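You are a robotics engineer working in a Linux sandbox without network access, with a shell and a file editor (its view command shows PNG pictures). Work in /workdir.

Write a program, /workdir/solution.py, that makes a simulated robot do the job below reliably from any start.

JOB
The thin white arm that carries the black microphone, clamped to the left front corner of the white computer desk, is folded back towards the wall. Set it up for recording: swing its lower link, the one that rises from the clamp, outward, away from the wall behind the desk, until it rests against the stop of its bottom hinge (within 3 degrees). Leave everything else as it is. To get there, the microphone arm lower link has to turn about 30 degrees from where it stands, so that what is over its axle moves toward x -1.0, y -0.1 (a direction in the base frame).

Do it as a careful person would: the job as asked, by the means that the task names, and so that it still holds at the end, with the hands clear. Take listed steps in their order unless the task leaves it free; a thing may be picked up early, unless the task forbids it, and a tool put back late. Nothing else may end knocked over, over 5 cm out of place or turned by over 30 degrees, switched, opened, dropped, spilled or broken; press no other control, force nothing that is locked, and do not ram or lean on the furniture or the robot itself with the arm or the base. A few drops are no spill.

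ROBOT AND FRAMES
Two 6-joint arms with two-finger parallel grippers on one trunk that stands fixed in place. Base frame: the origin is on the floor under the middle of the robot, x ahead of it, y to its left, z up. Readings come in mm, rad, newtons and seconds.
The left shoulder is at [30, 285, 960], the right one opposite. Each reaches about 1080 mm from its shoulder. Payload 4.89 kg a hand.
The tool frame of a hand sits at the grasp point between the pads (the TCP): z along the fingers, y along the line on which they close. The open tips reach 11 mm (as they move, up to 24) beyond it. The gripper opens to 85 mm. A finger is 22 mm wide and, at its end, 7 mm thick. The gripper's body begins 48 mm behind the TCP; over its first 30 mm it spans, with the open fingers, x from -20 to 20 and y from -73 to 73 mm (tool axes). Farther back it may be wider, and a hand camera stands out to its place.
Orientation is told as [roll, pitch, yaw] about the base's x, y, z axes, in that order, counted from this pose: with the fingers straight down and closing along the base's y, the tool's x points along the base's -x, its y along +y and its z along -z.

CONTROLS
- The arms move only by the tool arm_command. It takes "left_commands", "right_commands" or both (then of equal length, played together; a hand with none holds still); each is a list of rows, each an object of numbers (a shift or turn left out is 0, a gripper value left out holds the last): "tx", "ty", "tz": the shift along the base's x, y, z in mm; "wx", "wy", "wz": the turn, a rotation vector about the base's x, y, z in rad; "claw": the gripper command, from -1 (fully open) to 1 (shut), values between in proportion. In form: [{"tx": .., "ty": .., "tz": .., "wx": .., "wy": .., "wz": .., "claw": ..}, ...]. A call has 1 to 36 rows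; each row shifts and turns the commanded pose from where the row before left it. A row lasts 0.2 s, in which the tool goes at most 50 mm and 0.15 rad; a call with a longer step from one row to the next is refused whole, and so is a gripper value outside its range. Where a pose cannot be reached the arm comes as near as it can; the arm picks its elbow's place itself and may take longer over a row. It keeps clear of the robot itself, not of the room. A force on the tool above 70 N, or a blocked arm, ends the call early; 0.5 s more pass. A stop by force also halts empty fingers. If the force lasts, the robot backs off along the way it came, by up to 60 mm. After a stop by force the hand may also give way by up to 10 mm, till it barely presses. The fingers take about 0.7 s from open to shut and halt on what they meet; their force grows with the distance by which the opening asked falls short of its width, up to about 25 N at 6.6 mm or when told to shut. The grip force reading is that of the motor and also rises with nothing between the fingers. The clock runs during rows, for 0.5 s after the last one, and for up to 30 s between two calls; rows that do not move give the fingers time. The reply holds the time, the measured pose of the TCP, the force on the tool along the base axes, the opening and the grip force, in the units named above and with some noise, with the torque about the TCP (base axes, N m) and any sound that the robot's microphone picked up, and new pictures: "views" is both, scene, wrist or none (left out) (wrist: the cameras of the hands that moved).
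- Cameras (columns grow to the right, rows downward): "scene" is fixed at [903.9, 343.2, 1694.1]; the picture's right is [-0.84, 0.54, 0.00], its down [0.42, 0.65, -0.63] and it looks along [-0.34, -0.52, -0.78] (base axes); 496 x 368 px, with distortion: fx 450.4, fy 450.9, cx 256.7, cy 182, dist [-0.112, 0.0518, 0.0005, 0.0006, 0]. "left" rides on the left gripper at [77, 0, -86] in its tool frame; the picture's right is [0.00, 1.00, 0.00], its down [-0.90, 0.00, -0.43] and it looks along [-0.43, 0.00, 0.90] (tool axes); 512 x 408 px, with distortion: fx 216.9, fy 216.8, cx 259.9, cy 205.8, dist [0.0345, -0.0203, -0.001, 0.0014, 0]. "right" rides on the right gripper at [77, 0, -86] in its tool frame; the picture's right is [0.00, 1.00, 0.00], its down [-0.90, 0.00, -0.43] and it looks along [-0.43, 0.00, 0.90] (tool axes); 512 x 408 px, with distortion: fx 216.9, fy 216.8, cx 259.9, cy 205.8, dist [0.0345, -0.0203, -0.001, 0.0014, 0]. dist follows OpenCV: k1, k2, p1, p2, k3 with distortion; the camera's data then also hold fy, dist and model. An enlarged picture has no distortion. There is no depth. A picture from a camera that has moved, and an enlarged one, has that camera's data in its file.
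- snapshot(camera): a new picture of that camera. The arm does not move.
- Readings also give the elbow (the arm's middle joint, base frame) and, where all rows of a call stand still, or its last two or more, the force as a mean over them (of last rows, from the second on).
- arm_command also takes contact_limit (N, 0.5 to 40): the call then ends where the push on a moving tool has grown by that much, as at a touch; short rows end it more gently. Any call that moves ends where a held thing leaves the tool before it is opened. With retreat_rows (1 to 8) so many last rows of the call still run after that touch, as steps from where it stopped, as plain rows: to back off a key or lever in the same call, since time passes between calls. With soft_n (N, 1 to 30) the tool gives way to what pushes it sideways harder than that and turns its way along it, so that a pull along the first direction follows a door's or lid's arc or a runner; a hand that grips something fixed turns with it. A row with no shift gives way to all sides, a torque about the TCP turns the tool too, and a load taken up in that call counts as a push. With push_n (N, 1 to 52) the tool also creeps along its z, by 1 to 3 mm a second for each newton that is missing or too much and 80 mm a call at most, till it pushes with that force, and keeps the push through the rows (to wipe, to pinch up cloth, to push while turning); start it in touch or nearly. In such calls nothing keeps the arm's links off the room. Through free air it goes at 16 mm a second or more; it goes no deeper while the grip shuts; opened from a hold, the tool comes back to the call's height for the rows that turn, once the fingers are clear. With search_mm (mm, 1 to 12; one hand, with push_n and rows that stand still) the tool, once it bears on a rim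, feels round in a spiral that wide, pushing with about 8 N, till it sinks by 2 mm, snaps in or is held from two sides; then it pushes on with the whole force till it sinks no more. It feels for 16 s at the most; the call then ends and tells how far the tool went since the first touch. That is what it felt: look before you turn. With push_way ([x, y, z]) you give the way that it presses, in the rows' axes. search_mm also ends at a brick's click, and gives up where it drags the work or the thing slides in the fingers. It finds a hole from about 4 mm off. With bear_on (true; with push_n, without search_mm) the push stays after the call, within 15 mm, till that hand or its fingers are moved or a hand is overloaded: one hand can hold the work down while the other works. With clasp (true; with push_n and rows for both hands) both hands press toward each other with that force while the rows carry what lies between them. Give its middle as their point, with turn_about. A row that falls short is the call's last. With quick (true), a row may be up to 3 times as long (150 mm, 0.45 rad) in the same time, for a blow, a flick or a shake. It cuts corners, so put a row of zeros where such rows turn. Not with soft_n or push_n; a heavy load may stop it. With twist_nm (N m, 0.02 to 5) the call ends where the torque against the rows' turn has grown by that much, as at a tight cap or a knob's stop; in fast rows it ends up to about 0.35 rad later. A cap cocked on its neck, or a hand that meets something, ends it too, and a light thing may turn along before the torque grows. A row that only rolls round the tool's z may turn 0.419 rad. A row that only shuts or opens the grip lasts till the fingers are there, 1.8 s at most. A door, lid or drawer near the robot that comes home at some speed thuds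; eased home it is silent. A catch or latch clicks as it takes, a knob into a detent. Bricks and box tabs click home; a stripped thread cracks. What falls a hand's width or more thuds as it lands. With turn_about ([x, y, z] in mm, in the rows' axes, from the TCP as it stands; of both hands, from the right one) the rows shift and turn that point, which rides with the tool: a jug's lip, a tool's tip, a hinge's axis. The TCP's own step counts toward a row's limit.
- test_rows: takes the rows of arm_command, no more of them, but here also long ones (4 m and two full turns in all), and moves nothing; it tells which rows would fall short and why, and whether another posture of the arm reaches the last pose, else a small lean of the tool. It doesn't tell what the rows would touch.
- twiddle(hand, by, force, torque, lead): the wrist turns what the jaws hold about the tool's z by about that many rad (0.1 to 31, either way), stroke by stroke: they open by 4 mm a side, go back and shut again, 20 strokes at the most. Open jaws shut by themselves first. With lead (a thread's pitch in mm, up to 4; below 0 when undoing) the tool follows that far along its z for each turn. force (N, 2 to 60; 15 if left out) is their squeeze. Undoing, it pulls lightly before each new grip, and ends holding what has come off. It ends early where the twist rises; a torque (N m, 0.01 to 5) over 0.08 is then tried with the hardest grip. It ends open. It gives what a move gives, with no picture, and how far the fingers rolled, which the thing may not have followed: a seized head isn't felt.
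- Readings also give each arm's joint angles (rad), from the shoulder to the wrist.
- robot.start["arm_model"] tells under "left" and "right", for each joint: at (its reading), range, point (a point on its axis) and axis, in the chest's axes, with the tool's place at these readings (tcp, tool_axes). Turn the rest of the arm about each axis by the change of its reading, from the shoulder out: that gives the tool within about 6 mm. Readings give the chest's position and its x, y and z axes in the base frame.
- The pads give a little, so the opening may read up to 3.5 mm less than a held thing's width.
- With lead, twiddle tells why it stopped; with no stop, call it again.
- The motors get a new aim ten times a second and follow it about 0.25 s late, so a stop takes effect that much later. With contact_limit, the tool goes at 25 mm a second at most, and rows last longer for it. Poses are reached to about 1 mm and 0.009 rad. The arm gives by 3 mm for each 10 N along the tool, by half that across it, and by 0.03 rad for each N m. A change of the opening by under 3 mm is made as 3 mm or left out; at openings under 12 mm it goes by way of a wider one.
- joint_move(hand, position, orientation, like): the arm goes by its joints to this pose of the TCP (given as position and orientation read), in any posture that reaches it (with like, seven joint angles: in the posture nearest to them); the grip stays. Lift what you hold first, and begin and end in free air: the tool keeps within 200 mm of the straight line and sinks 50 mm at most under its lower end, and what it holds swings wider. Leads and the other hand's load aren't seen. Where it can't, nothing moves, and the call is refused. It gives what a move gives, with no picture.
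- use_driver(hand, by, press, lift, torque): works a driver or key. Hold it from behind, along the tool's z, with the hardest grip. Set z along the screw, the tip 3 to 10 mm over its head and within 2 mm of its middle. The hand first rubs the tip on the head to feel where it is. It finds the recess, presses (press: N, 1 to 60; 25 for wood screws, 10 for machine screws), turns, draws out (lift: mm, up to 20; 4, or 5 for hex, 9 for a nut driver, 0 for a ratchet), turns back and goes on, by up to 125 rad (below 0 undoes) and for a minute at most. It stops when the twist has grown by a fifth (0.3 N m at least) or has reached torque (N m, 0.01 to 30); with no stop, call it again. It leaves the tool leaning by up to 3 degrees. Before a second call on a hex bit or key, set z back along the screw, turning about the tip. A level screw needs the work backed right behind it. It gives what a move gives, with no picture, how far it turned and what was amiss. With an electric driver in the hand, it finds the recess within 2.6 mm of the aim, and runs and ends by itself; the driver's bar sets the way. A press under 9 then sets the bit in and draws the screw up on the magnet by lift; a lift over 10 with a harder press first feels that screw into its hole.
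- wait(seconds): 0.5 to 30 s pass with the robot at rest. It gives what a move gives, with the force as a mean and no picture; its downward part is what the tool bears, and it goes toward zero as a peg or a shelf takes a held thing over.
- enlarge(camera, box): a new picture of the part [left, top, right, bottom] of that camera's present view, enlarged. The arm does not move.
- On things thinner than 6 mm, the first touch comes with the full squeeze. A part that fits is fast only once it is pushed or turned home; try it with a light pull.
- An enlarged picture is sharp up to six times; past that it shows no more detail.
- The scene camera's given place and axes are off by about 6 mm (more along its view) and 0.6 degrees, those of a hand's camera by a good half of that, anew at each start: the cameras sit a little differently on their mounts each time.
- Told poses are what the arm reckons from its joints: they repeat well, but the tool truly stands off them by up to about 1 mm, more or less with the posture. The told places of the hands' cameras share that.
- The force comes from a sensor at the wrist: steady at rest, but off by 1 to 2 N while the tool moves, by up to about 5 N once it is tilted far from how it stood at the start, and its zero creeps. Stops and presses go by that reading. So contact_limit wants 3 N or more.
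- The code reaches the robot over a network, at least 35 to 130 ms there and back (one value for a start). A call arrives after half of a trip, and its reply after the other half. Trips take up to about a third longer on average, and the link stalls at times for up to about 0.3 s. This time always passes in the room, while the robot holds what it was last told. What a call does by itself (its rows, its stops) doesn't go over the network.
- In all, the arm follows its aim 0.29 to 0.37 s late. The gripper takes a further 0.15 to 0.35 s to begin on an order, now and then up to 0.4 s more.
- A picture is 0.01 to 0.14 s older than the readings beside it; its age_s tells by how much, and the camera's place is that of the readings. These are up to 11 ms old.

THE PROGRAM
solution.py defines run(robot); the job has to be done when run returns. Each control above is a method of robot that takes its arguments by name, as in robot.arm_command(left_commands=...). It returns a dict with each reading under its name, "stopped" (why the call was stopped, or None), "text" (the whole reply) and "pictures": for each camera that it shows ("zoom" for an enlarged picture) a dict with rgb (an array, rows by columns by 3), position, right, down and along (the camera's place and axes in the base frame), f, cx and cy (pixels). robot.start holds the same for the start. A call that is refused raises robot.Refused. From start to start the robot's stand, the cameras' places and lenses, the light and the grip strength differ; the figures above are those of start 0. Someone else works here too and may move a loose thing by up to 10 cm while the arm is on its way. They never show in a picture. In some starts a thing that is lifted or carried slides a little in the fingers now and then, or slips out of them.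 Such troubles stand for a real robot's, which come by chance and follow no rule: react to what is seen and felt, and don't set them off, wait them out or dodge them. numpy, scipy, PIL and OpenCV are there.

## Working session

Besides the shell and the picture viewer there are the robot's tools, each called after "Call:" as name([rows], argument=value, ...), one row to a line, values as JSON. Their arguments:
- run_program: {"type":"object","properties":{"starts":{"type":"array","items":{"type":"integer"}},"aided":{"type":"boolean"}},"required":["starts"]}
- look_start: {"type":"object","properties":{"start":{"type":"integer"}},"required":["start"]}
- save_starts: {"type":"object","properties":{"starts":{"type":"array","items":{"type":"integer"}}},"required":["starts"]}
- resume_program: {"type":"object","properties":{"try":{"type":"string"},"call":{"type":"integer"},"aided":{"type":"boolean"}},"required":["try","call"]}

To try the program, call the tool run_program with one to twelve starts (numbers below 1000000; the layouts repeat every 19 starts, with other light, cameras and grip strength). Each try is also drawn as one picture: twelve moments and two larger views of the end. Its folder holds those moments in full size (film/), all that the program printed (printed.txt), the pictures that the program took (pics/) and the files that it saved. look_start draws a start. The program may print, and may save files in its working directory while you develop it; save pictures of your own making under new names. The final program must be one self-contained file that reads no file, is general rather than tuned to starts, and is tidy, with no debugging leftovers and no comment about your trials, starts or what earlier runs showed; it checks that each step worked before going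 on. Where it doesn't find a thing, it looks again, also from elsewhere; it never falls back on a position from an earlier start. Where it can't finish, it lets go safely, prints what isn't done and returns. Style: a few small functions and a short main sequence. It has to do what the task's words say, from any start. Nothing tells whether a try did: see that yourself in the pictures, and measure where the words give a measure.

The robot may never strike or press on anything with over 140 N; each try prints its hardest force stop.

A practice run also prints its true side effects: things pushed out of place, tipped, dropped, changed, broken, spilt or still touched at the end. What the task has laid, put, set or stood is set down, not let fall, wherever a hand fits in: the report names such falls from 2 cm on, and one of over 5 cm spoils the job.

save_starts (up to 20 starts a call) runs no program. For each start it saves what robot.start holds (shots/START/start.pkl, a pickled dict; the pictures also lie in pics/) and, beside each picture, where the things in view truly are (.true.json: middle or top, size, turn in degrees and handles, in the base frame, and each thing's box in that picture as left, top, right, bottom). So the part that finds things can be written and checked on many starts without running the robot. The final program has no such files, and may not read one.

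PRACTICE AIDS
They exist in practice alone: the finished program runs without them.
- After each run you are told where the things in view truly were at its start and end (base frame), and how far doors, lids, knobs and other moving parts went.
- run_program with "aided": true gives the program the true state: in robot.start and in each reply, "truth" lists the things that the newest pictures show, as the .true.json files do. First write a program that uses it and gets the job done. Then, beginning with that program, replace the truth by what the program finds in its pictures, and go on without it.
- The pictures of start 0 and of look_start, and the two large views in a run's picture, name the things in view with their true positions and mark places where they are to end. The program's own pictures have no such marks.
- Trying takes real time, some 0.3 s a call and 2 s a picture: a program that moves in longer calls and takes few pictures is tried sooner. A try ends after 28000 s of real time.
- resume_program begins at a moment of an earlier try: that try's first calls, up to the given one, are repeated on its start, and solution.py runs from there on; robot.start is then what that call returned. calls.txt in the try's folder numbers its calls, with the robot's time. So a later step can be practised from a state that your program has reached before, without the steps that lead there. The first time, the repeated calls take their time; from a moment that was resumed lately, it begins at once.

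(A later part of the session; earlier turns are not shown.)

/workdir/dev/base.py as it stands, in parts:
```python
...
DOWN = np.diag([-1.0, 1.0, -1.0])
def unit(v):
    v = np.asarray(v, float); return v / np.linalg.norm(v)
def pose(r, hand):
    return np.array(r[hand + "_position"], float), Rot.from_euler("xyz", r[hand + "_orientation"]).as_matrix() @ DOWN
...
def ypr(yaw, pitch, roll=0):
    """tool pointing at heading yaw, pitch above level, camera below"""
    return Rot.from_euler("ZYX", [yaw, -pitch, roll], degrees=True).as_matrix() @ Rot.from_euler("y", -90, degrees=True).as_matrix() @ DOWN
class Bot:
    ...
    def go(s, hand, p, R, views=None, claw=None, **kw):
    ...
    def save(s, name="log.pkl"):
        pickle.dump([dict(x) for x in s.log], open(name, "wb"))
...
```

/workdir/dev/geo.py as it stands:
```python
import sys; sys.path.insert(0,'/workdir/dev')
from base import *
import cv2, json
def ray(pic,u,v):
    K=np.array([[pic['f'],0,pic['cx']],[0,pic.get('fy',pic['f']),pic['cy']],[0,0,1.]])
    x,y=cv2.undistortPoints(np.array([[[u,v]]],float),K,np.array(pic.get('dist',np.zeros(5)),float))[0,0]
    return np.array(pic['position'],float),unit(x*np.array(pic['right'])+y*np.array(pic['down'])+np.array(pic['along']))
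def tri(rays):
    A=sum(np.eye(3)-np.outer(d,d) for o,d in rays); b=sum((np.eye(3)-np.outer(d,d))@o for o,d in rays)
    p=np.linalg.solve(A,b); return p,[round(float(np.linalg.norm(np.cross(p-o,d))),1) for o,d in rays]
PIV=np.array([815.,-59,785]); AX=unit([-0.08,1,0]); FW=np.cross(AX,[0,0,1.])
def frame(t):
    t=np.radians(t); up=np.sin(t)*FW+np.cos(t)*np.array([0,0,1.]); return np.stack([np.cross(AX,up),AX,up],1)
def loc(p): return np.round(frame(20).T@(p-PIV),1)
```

```bash
cd /workdir && cat > dev/kin.py <<'EOF'
import sys; sys.path.insert(0,'/workdir/dev')
from geo import *
from scipy.optimize import least_squares
S=pickle.load(open('/workdir/shots/0/start.pkl','rb'))
def fk(hand,q):
    m=S['arm_model'][hand]; R=np.eye(3); t=np.array([0,0,960.]); pts=[]
    for i in range(7):
        p=np.array(m['point'][i]); pts.append(R@p+t)
        a=np.array(m['axis'][i])
        if np.linalg.norm(a)<.5: continue
        Q=Rot.from_rotvec(unit(a)*(q[i]-m['at'][i])).as_matrix()
        t=t+R@(p-Q@p); R=R@Q
    return R@np.array(m['tcp'])+t, R@np.array(m['tool_axes']).T, np.array(pts)
def ik(hand,p,R,q0):
    def f(q):
        a,A,_=fk(hand,q); return np.r_[a-p,300*Rot.from_matrix(A@R.T).as_rotvec(),q[2]]
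    r=least_squares(f,q0); return r.x,np.linalg.norm(r.fun)
def segpts(a,b,n=12): return a+np.linspace(0,1,n)[:,None]*(b-a)
def body(hand,q):
    p,R,P=fk(hand,q); out=[]
    ax=unit(P[5]-P[4])
    e2=P[3]+(P[1]-P[0])*[1,1,0]
    out=[('upper',segpts(P[1],e2),60),('elbow',segpts(e2,P[3]-60*ax),62),('fore',segpts(P[3],P[4]),48),('w1',segpts(P[4]-55*ax,P[5]),45),('w2',segpts(P[5]-55*unit(P[6]-P[5]),P[6]),45),('w3',segpts(P[6]-55*R[:,2],p-90*R[:,2]),45)]
    return out
def mic(piv,t):
    F=frame(t); l=lambda *v: piv+F@np.array(v,float)
    return [('upper link',segpts(l(0,0,370),l(-320,0,570)),22),('mount',segpts(l(-366,-59,585),l(-366,-59,586),2),85),('mic',segpts(l(-360,-65,650),l(-342,-85,850)),95),('cable',segpts(l(-293,-28,470),l(-340,-50,500)),25)]
def clear(hand,q,piv,t):
    best=(1e9,)
    for n,A,r in body(hand,q):
        for m,B,s in mic(piv,t):
            d=np.linalg.norm(A[:,None]-B,axis=2).min()-r-s
            if d<best[0]: best=(round(d),n,m)
    return best
def grip(piv,t,r,pitch=0):
    F=frame(t); return piv+F@[3,0,r], ypr(4.57,-t+pitch)
if __name__=='__main__':
    for hand,q0 in (('left',[0.651,0.653,0,1.48,2.941,2.15,0.482]),('right',[0.4,0.653,0,1.48,2.941,1.9,0.2])):
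      for piv in ([815,-59,785],[815,-9,785],[865,-9,785],[915,-59,785]):
        piv=np.array(piv,float)
        for r,pitch in ((265,0),(265,10)):
            print(hand,piv,r,pitch)
            for t in (20,-10):
                q,e=ik(hand,*grip(piv,t,r,pitch),q0); print('   ',t,q.round(2),round(e,1),clear(hand,q,piv,t),fk(hand,q)[2][4].round())
    for p in ([500,-450,1100],[450,-520,1100]):
        q,e=ik('right',np.array(p,float),DOWN,S['right_joint angles']); print(p,[clear('right',q,PIV,t) for t in (20,5,-10)])
    for s in range(19):
        d=pickle.load(open(f'/workdir/shots/{s}/start.pkl','rb')); piv=np.array([[815,-59,785],[815,-9,785],[865,-9,785]][s%3 if s<18 else 2],float)
        print(s,clear('right',d['right_joint angles'],piv,20),clear('left',d['left_joint angles'],piv,20))
EOF
python3 dev/kin.py
```

```text
left [815. -59. 785.] 265 0
    20 [0.5  1.07 0.   0.86 3.09 2.11 0.22] 0.0 (69, 'w3', 'upper link') [ 707.   61. 1024.]
    -10 [ 0.62  1.13  0.    1.08  4.01  2.26 -0.14] 0.0 (69, 'w3', 'upper link') [626.   9. 907.]
left [815. -59. 785.] 265 10
    20 [0.5  1.16 0.   0.81 3.33 2.15 0.11] 0.0 (81, 'w3', 'upper link') [714.  51. 977.]
    -10 [ 0.61  1.25  0.    0.92  4.18  2.21 -0.27] 0.0 (81, 'w3', 'upper link') [653.  -1. 873.]
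left [815.  -9. 785.] 265 0
    20 [0.44 0.99 0.   1.02 3.19 2.06 0.19] 0.0 (69, 'w3', 'upper link') [ 700.  112. 1024.]
    -10 [ 0.55  1.06  0.    1.24  4.09  2.19 -0.13] 0.0 (69, 'w3', 'upper link') [619.  65. 907.]
left [815.  -9. 785.] 265 10
    20 [0.45 1.08 0.   0.98 3.43 2.09 0.1 ] 0.0 (81, 'w3', 'upper link') [707. 103. 977.]
    -10 [ 0.54  1.17 -0.    1.11  4.27  2.15 -0.24] 0.0 (81, 'w3', 'upper link') [646.  57. 872.]
left [865.  -9. 785.] 265 0
    20 [0.41 1.11 0.   0.78 3.07 2.03 0.18] 0.0 (69, 'w3', 'upper link') [ 747.  112. 1023.]
    -10 [ 0.52  1.13 -0.    1.08  3.99  2.16 -0.12] 0.0 (69, 'w3', 'upper link') [665.  69. 907.]
left [865.  -9. 785.] 265 10
    20 [ 0.42  1.2  -0.    0.73  3.3   2.06  0.09] 0.0 (81, 'w3', 'upper link') [754. 104. 977.]
    -10 [ 0.51  1.25 -0.    0.92  4.15  2.12 -0.22] 0.0 (81, 'w3', 'upper link') [692.  61. 872.]
left [915. -59. 785.] 265 0
    20 [ 0.44  1.49 -0.   -0.    2.67  2.05  0.19] 7.5 (73, 'w3', 'upper link') [ 795.   68. 1023.]
    -10 [ 0.54  1.33  0.    0.66  3.77  2.18 -0.12] 0.0 (69, 'w3', 'upper link') [718.  17. 907.]
left [915. -59. 785.] 265 10
    20 [ 0.44  1.55 -0.   -0.    2.91  2.06  0.1 ] 14.1 (89, 'w3', 'upper link') [796.  65. 979.]
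    -10 [ 0.53  1.51  0.    0.36  3.86  2.14 -0.24] 0.0 (81, 'w3', 'upper link') [745.   8. 872.]
right [815. -59. 785.] 265 0
    20 [0.32 0.89 0.   1.23 3.33 1.8  0.09] 0.0 (69, 'w3', 'upper link') [ 689. -201. 1022.]
    -10 [ 0.39  0.93  0.    1.54  4.22  1.87 -0.06] 0.0 (-55, 'elbow', 'mount') [ 599. -192.  906.]
right [815. -59. 785.] 265 10
    20 [0.33 0.97 0.   1.21 3.57 1.82 0.04] 0.0 (81, 'w3', 'upper link') [ 695. -197.  977.]
    -10 [ 0.38  1.04  0.    1.42  4.4   1.85 -0.11] 0.0 (-24, 'elbow', 'mount') [ 626. -185.  870.]
right [815.  -9. 785.] 265 0
    20 [0.39 0.95 0.   1.11 3.27 1.86 0.11] 0.0 (69, 'w3', 'upper link') [ 697. -151. 1022.]
    -10 [ 0.47  0.98  0.    1.42  4.16  1.95 -0.07] 0.0 (-31, 'elbow', 'mount') [ 608. -136.  906.]
right [815.  -9. 785.] 265 10
    20 [ 0.39  1.03 -0.    1.09  3.5   1.88  0.06] 0.0 (81, 'w3', 'upper link') [ 703. -145.  977.]
    -10 [ 0.46  1.09 -0.    1.3   4.33  1.93 -0.14] 0.0 (-3, 'elbow', 'mount') [ 634. -128.  871.]
right [865.  -9. 785.] 265 0
    20 [ 0.37  1.06 -0.    0.89  3.16  1.84  0.1 ] 0.0 (69, 'w3', 'upper link') [ 744. -151. 1022.]
    -10 [ 0.43  1.05 -0.    1.26  4.07  1.92 -0.06] 0.0 (2, 'elbow', 'mount') [ 654. -139.  906.]
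right [865.  -9. 785.] 265 10
    20 [ 0.37  1.14 -0.    0.86  3.39  1.86  0.05] 0.0 (81, 'w3', 'upper link') [ 750. -146.  977.]
    -10 [ 0.43  1.16  0.    1.13  4.23  1.89 -0.12] 0.0 (31, 'elbow', 'mount') [ 681. -131.  870.]
right [915. -59. 785.] 265 0
    20 [0.28 1.12 0.   0.76 3.1  1.76 0.07] 0.0 (69, 'w3', 'upper link') [ 784. -201. 1022.]
    -10 [ 0.33  1.08  0.    1.21  4.03  1.82 -0.04] 0.0 (16, 'elbow', 'mount') [ 693. -196.  906.]
right [915. -59. 785.] 265 10
    20 [ 0.29  1.2  -0.    0.73  3.32  1.77  0.04] 0.0 (81, 'w3', 'upper link') [ 790. -197.  977.]
    -10 [ 0.33  1.19  0.    1.06  4.18  1.8  -0.09] 0.0 (45, 'elbow', 'mount') [ 719. -190.  870.]
[500, -450, 1100] [(271, 'w3', 'mount'), (161, 'w2', 'mount'), (95, 'w2', 'mic')]
[450, -520, 1100] [(340, 'w2', 'mount'), (216, 'w2', 'mount'), (139, 'w2', 'mic')]
0 (58, 'w3', 'mount') (239, 'w3', 'mount')
1 (87, 'w3', 'mount') (248, 'w3', 'mount')
2 (189, 'w3', 'mount') (263, 'w3', 'mount')
3 (72, 'w3', 'mount') (260, 'w3', 'mount')
4 (79, 'w3', 'mount') (170, 'w3', 'mount')
5 (132, 'w3', 'mount') (212, 'w3', 'mount')
6 (106, 'w3', 'mount') (254, 'w3', 'mount')
7 (101, 'w3', 'mount') (212, 'w3', 'mount')
8 (114, 'w3', 'mount') (217, 'w3', 'mount')
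9 (124, 'w3', 'mount') (282, 'w3', 'mount')
10 (168, 'w3', 'mount') (224, 'w3', 'mount')
11 (186, 'w3', 'mount') (243, 'w3', 'mount')
12 (77, 'w3', 'mount') (204, 'w3', 'mount')
13 (82, 'w3', 'mount') (199, 'w3', 'mount')
14 (108, 'w3', 'mount') (216, 'w3', 'mount')
15 (148, 'w3', 'mount') (197, 'w3', 'mount')
16 (79, 'w3', 'mount') (244, 'w3', 'mount')
17 (150, 'w3', 'mount') (289, 'w3', 'mount')
18 (166, 'w3', 'mount') (243, 'w3', 'mount')
```

```bash
cd /workdir && cat dev/base.py > solution.py; cat >> solution.py <<'EOF'
def truth(r):
    return {t["name"].replace("microphone arm ", ""): t["now"] for t in r.get("truth", []) if "microphone arm" in t["name"]}
def run(robot):
    b = Bot(robot)
    t = [t for t in robot.start["truth"] if "lower link" in t["name"]][0]
    piv = np.array(t["pivot"]); R = ypr(4.57, -20); ax = R[:, 1]; up = -R[:, 0]; fw = R[:, 2]
    g = piv + 265 * up + 2 * fw
    b.go("right", [450, -520, 1100], DOWN)
    b.go("left", [520, 250, 1080], ypr(0, -45))
    b.go("left", g - 170 * fw, R)
    b.go("left", g - 60 * fw, R, views="wrist")
    b.go("left", g, R, views="wrist", contact_limit=6)
    b.r = robot.arm_command(left_commands=[{"claw": 1}, {}, {}], views="both"); print(b.r["text"], truth(b.r))
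    for k in range(18):
        p, Q = pose(b.r, "left")
        w = -ax * np.radians(1)
        rows = [dict(wx=w[0], wy=w[1], wz=w[2])] * 2
        b.r = robot.arm_command(left_commands=rows, turn_about=list(piv - p), views="scene")
        p, Q = pose(b.r, "left")
        print(k, b.r["stopped"], truth(b.r), p, "F tool", (Q.T @ b.r["left_ft_force"]).round(1), "T", (Q.T @ b.r["left_wrist_torque"]).round(2), b.r["left_width"])
        if abs((Q.T @ b.r["left_ft_force"])[2]) > 25: break
    b.r = robot.arm_command(left_commands=[{"claw": -1}], views="both"); print(b.r["text"], truth(b.r))
    p, Q = pose(b.r, "left")
    b.go("left", p - 100 * Q[:, 2], Q, views="both"); print(truth(b.r))
    robot.wait(seconds=10)
    print(truth(robot.snapshot(camera="left")))
    b.save()
EOF
```

```text
(no output)
```

Call:
run_program(starts=[0], aided=true)

```text
start 0: the program ran to its end; ended at 49 s after 27 calls; force stops 0; side effects: none; picture: runs/005_start0/film.png
truly, at the start (base frame, mm): microphone arm lower link middle [891.0, -55.0, 976.0], turned to 20.0 degrees (shut -10.0, open 25.0); microphone cable middle [694.0, -105.0, 1340.0]; game controller left stick middle [731.0, 102.0, 754.0], turned to 0.0 degrees (shut 0.0, open 22.0); black scent bottle middle [748.0, 175.0, 744.0], turned -90.0 degrees
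truly, at the end (base frame, mm): microphone arm lower link middle [786.0, -63.0, 988.0], turned to -10.0 degrees (shut -10.0, open 25.0); microphone arm swivel middle [815.0, -59.0, 788.0], turned to -0.2 degrees (shut -50.0, open 35.0); microphone cable middle [433.0, -123.0, 1201.0]; game controller right stick middle [771.0, 33.0, 754.0], turned to 0.0 degrees (shut 0.0, open 22.0); game controller link button middle [762.0, 70.0, 747.0], slid to -0.0 (shut 0.0, open 1.0); game controller left stick middle [731.0, 102.0, 754.0], turned to 0.0 degrees (shut 0.0, open 22.0); game controller middle [734.0, 66.0, 724.0], turned -81.0 degrees; microphone cable to the interface middle [922.0, -93.0, 758.0]; black scent bottle middle [748.0, 175.0, 744.0], turned -90.0 degrees; white gaming headset middle [885.0, 51.0, 783.0], turned -90.0 degrees; headphone plug middle [884.0, -276.0, 765.0], turned -88.0 degrees; audio interface monitor knob middle [934.0, -256.0, 797.0], turned to 180.0 degrees (shut 0.0, open 270.0); audio interface middle [969.0, -215.0, 781.0], turned -88.0 degrees; audio interface gain knob middle [992.0, -254.0, 811.0], turned to 0.0 degrees (shut 0.0, open 270.0)
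truly, parts that move: microphone arm lower link turns from -10 (shut) to 25 (open) degrees: 20 at the start, -10 to 20 on the way, -10 at the end; game controller left stick turns from 0 (shut) to 22 (open) degrees: 0 at the start, 0 to 0 on the way, 0 at the end; game controller link button slides from 0 (shut) to 1 (open) mm: -0 at the start, -0 to -0 on the way, -0 at the end; microphone arm swivel turns from -50 (shut) to 35 (open) degrees: -0 at the start, -0.2 to 2.3 on the way, -0.2 at the end; game controller right stick turns from 0 (shut) to 22 (open) degrees: 0 at the start, 0 to 0 on the way, 0 at the end; audio interface monitor knob turns from 0 (shut) to 270 (open) degrees: 180 at the start, 180 to 180 on the way, 180 at the end; audio interface gain knob turns from 0 (shut) to 270 (open) degrees: 0 at the start, 0 to 0 on the way, 0 at the end
swivel': 2.3} [ 859.   -56.8 1046.2] F tool [ 0.8 -8.4 15.1] T [-0.44 -0.33  0.29] 10.7
6 None {'lower link': 7.2, 'swivel': 2.3} [ 849.9  -57.8 1047.3] F tool [ 1.3 -7.9 13.7] T [-0.33 -0.41  0.28] 10.7
7 None {'lower link': 5.3, 'swivel': 2.3} [ 841.1  -58.7 1048.6] F tool [ 4.8 -6.4 13.9] T [-0.19 -0.43  0.19] 10.7
8 None {'lower link': 3.1, 'swivel': 2.3} [ 831.1  -60.1 1049.3] F tool [ 4.5 -5.  10.4] T [-0.3  -0.28  0.37] 10.7
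9 None {'lower link': 1.1, 'swivel': 2.3} [ 821.5  -60.8 1049.8] F tool [  4.5 -10.9  11.8] T [-0.65 -0.17  0.26] 10.7
10 None {'lower link': -0.8, 'swivel': 2.3} [ 813.2  -62.  1049.8] F tool [ 4.6 -7.4 11. ] T [-0.13  0.    0.1 ] 10.7
11 None {'lower link': -3.1, 'swivel': 2.3} [ 802.5  -63.4 1049.7] F tool [  6.4 -10.6  10.3] T [-0.2  -0.46  0.1 ] 10.7
12 None {'lower link': -5.1, 'swivel': 2.2} [ 793.2  -64.3 1048.8] F tool [ 6.1 -9.   8.9] T [-0.19 -0.37  0.78] 10.7
13 None {'lower link': -7.2, 'swivel': 2.0} [ 783.5  -65.4 1048. ] F tool [  5.8 -10.2   8.2] T [-0.24 -0.31  0.77] 10.7
14 None {'lower link': -9.1, 'swivel': 1.5} [ 774.3  -66.  1046.8] F tool [  6.1 -13.3   7.2] T [-0.05 -0.21  0.54] 10.7
15 None {'lower link': -10.0, 'swivel': 0.5} [ 770.1  -65.4 1046.1] F tool [  6.  -13.8  19.6] T [0.02 0.1  0.39] 10.7
16 None {'lower link': -10.0, 'swivel': -0.2} [ 763.9  -65.5 1046. ] F tool [  5.7 -10.1  29.2] T [0.07 0.15 0.38] 11.3
time_s: 36.6
left_position: [763.9, -65.6, 1045.9]
left_orientation: [3.093, -1.335, -3.023]
left_ft_force: [0.1, -0.3, -2.5]
left_mean force: [-0.04, -0.09, -2.16]
left_wrist_torque: [0.19, -0.23, 0.21]
left_width: 85.3
left_gripper_force: 0.1
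left_joint angles: [0.623, 1.162, 0.0, 1.052, 4.088, 2.239, -0.202]
left_elbow: [372.9, 187.0, 1128.9]
right_position: [450.2, -518.9, 1099.6]
right_orientation: [0.0, 0.0, 0.0]
right_ft_force: [-0.6, -0.5, -0.4]
right_mean force: [-0.29, -0.65, -0.37]
right_wrist_torque: [0.06, -0.11, -0.02]
right_width: 85.3
right_gripper_force: 0.1
right_joint angles: [-0.588, -0.265, 0.0, 1.909, 1.644, 1.571, -0.588]
right_elbow: [-28.9, -351.9, 1370.1]
left joints allow a turn about the tool's z of: [2.793, -3.142]
chest position: [0.1, -0.0, 960.1]
chest axes: [[1.0, 0.0, 0.0], [0.0, 1.0, 0.0], [0.0, 0.0, 1.0]] {'lower link': -10.0, 'swivel': -0.2}
left at [ 656.3  -70.4 1022.6] err 10.8 0.02 None [0.735, 1.093, 0.0, 1.297, 4.318, 2.351, -0.258] [335.1, 162.1, 1155.1] [0.2, -0.3, -2.5]
{'lower link': -10.0, 'swivel': -0.2}
{'lower link': -10.0, 'swivel': -0.2}
```

```bash
cd /workdir && sed -n 1,42p runs/005_start0/printed.txt | cut -c1-220
```

```text
right at [ 449.8 -519.4 1099.7] err 0.7 0.004 None [-0.592, -0.267, 0.0, 1.909, 1.642, 1.567, -0.592] [-28.9, -351.9, 1370.1] [0.2, -0.7, 0.3]
left at [ 520.   249.8 1079.9] err 0.2 0.006 None [0.122, -0.251, 0.0, 2.332, 2.862, 1.658, 0.093] [-46.0, 426.0, 1372.0] [-0.2, -0.1, -0.9]
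left at [ 748.   -63.6 1092.2] err 1.0 0.006 None [0.63, 0.73, 0.0, 1.353, 3.201, 2.231, 0.284] [285.1, 248.1, 1277.0] [-0.6, 0.0, -0.9]
left at [ 850.2  -56.5 1054. ] err 0.9 0.005 None [0.539, 0.934, 0.0, 1.079, 3.166, 2.143, 0.237] [350.0, 239.1, 1213.0] [0.3, 0.2, -1.2]
left at [ 907.8  -52.1 1033.4] err 0.7 0.005 None [0.497, 1.07, 0.0, 0.864, 3.096, 2.105, 0.216] [384.2, 235.9, 1164.0] [-0.2, 0.1, -1.8]
time_s: 15.3
left_position: [907.6, -53.2, 1033.2]
left_orientation: [0.005, -1.221, 0.066]
left_ft_force: [2.7, -3.4, -0.5]
left_mean force: [0.93, -1.79, -1.2]
left_wrist_torque: [0.35, -0.06, 0.01]
left_width: 10.7
left_gripper_force: 24.9
left_joint angles: [0.497, 1.072, 0.0, 0.864, 3.096, 2.101, 0.213]
left_elbow: [384.2, 235.9, 1164.0]
right_position: [450.3, -519.3, 1099.5]
right_orientation: [0.0, 0.0, 0.0]
right_ft_force: [-0.1, -0.8, -0.6]
right_mean force: [0.04, -0.72, -0.42]
right_wrist_torque: [0.11, -0.03, 0.01]
right_width: 85.3
right_gripper_force: 0.0
right_joint angles: [-0.588, -0.265, 0.0, 1.909, 1.644, 1.571, -0.588]
right_elbow: [-28.8, -353.0, 1370.0]
left joints allow a turn about the tool's z of: [3.142, -2.793]
chest position: [-0.0, -0.1, 960.0]
chest axes: [[1.0, 0.0, 0.0], [0.0, 1.0, 0.0001], [0.0, -0.0001, 1.0]] {'lower link': 20.0, 'swivel': 1.0}
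0 None {'lower link': 19.7, 'swivel': 2.3} [ 905.6  -51.5 1033.7] F tool [-3.5 -7.3 18.6] T [-0.24  0.01  0.09] 10.7
1 None {'lower link': 17.5, 'swivel': 2.3} [ 896.3  -52.6 1037.1] F tool [-2.2 -6.8 17.6] T [-0.37 -0.14 -0.03] 10.7
2 None {'lower link': 15.7, 'swivel': 2.3} [ 888.   -53.5 1039.5] F tool [-1.7 -5.7 18.8] T [-0.33 -0.19 -0.03] 10.7
3 None {'lower link': 13.7, 'swivel': 2.3} [ 879.2  -54.4 1041.8] F tool [-1.2 -6.1 16.4] T [-0.41 -0.18  0.08] 10.7
4 None {'lower link': 11.2, 'swivel': 2.3} [ 867.7  -55.7 1044.4] F tool [ 1.3 -6.2 15.4] T [-0.45 -0.33  0.02] 10.7
5 None {'lower link': 9.2, 'swivel': 2.3} [ 859.   -56.8 1046.2] F tool [ 0.8 -8.4 15.1] T [-0.44 -0.33  0.29] 10.7
6 None {'lower link': 7.2, 'swivel': 2.3} [ 849.9  -57.8 1047.3] F tool [ 1.3 -7.9 13.7] T [-0.33 -0.41  0.28] 10.7
7 None {'lower link': 5.3, 'swivel': 2.3} [ 841.1  -58.7 1048.6] F tool [ 4.8 -6.4 13.9] T [-0.19 -0.43  0.19] 10.7
8 None {'lower link': 3.1, 'swivel': 2.3} [ 831.1  -60.1 1049.3] F tool [ 4.5 -5.  10.4] T [-0.3  -0.28  0.37] 10.7
9 None {'lower link': 1.1, 'swivel': 2.3} [ 821.5  -60.8 1049.8] F tool [  4.5 -10.9  11.8] T [-0.65 -0.17  0.26] 10.7
10 None {'lower link': -0.8, 'swivel': 2.3} [ 813.2  -62.  1049.8] F tool [ 4.6 -7.4 11. ] T [-0.13  0.    0.1 ] 10.7
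11 None {'lower link': -3.1, 'swivel': 2.3} [ 802.5  -63.4 1049.7] F tool [  6.4 -10.6  10.3] T [-0.2  -0.46  0.1 ] 10.7
12 None {'lower link': -5.1, 'swivel': 2.2} [ 793.2  -64.3 1048.8] F tool [ 6.1 -9.   8.9] T [-0.19 -0.37  0.78] 10.7
13 None {'lower link': -7.2, 'swivel': 2.0} [ 783.5  -65.4 1048. ] F tool [  5.8 -10.2   8.2] T [-0.24 -0.31  0.77] 10.7
14 None {'lower link': -9.1, 'swivel': 1.5} [ 774.3  -66.  1046.8] F tool [  6.1 -13.3   7.2] T [-0.05 -0.21  0.54] 10.7
```

View /workdir/runs/005_start0/film.png

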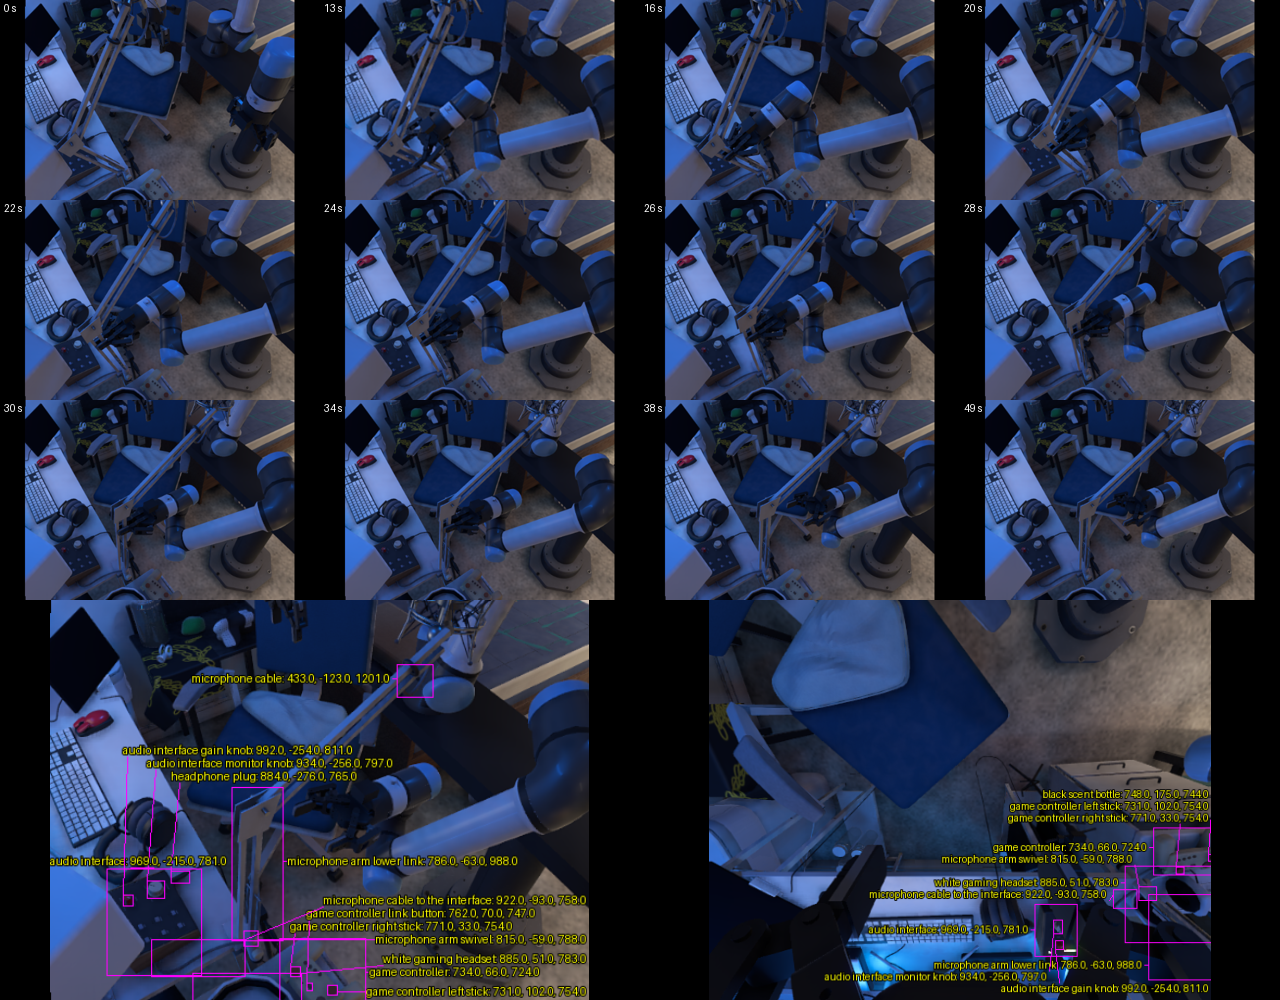

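```bash
cd /workdir && cat dev/base.py > solution.py; cat >> solution.py <<'EOF'
def truth(r):
    return {t["name"].replace("microphone arm ", ""): t["now"] for t in r.get("truth", []) if "microphone arm" in t["name"]}
def run(robot):
    b = Bot(robot); D = {}
    def zoom(name, hand, box=(128, 110, 384, 314)):
        r = robot.enlarge(camera=hand, box=list(box)); D[name] = r["pictures"]["zoom"]; return r
    t = [t for t in robot.start["truth"] if "lower link" in t["name"]][0]
    D["pivot"] = np.array(t["pivot"])
    rng = np.random.default_rng(int(abs(robot.start["left_position"][0]) * 10))
    err = rng.uniform(-1, 1, 4) * [4, 4, 8, 2]; print("err", err.round(1))
    piv = np.array(t["pivot"]) + err[:3]; R = ypr(4.57 + err[3], -20); ax = R[:, 1]; up = -R[:, 0]; fw = R[:, 2]
    g = piv + 270 * up + 8 * fw
    b.go("right", [480, -450, 1100], DOWN)
    b.go("right", [600, -450, 1060], ypr(50, -42)); zoom("R1", "right")
    b.go("left", [520, 300, 1080], ypr(0, -70))
    b.go("left", [660, 300, 1060], ypr(-52, -42)); zoom("L1", "left")
    b.go("left", [600, 130, 1060], ypr(-28, -42)); zoom("L2", "left")
    c = piv + 190 * up
    for name, az in (("N1", -65), ("N2", -32), ("N3", 0)):
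        Q = ypr(4.57 + az, -40); b.go("left", c - 230 * np.array([np.cos(np.radians(az + 4.57)), np.sin(np.radians(az + 4.57)), 0]) + [0, 0, 90], Q); zoom(name, "left", (80, 60, 432, 340))
    b.go("left", g - 130 * fw, R, views="wrist"); D["S0"] = b.r["pictures"]["left"]; zoom("S", "left", (80, 0, 432, 280))
    b.go("left", g, R, contact_limit=6)
    def rep(tag):
        p, Q = pose(b.r, "left")
        print(tag, b.r["stopped"], truth(b.r), p, "pitch/yaw", np.degrees([np.arcsin(Q[2, 2]), np.arctan2(Q[1, 2], Q[0, 2]), np.arcsin(Q[2, 1])]).round(1), "F", (Q.T @ b.r["left_ft_force"]).round(1), "T", (Q.T @ b.r["left_wrist_torque"]).round(2), b.r["left_width"], b.r["left_gripper_force"])
    b.r = robot.arm_command(left_commands=[{"claw": 0.3}, {}, {}]); rep("pre")
    b.r = robot.arm_command(left_commands=[{"claw": c} for c in np.linspace(0.4, 1, 8)] + [{}] * 3, soft_n=3, views="wrist"); rep("grip")
    for k in range(11):
        p, Q = pose(b.r, "left")
        w = -ax * np.radians(1)
        rows = [dict(wx=w[0], wy=w[1], wz=w[2])] * 4
        b.r = robot.arm_command(left_commands=rows, turn_about=list(piv - p), soft_n=4, contact_limit=35 if k == 0 else 8, views="wrist")
        rep(k)
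        if b.r["stopped"]: break
    zoom("Rheld", "right")
    b.r = robot.arm_command(left_commands=[{"claw": -1}], views="wrist"); rep("open")
    p, Q = pose(b.r, "left")
    b.go("left", p - 130 * Q[:, 2], Q); zoom("Send", "left", (80, 0, 432, 280))
    zoom("Rend", "right")
    pickle.dump(D, open("views.pkl", "wb"))
EOF
python3 - <<'EOF'
import sys; sys.path.insert(0,'/workdir/dev')
from kin import *
q,e=ik('right',np.array([600,-450,1060.]),ypr(50,-42),[-0.459, -0.115, 0.0, 2.246, 2.635, 0.948, -0.813]); print(q.round(2),e,[clear('right',q,PIV,t) for t in (20,5,-10)], fk('right',q)[2].round())
for p,R in (([660,300,1060],ypr(-52,-42)),([600,130,1060],ypr(-28,-42))):
    q,e=ik('left',np.array(p,float),R,[-0.286, 0.093, 0.0, 2.377, 3.344, 0.721, -0.567]); print(q.round(2),e,clear('left',q,PIV+[0,50,0],20))
EOF
```

```text
[-0.67 -0.04 -0.    2.05  2.03  0.73 -1.54] 3.4136832070780593e-13 [(388, 'w3', 'mount'), (255, 'elbow', 'mount'), (95, 'elbow', 'mic')] [[  60. -420.  960.]
 [ 146. -312.  960.]
 [ 146. -312.  960.]
 [  49. -403. 1385.]
 [ 327. -625. 1219.]
 [ 406. -525. 1219.]
 [ 532. -531. 1155.]]
[-0.32  0.09 -0.    2.01  2.45  0.8  -1.08] 7.695884979952329e-13 (379, 'w3', 'upper link')
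[ 0.18  0.07 -0.    2.14  3.03  1.34 -0.21] 1.553380079820138e-13 (265, 'w3', 'cable')
```

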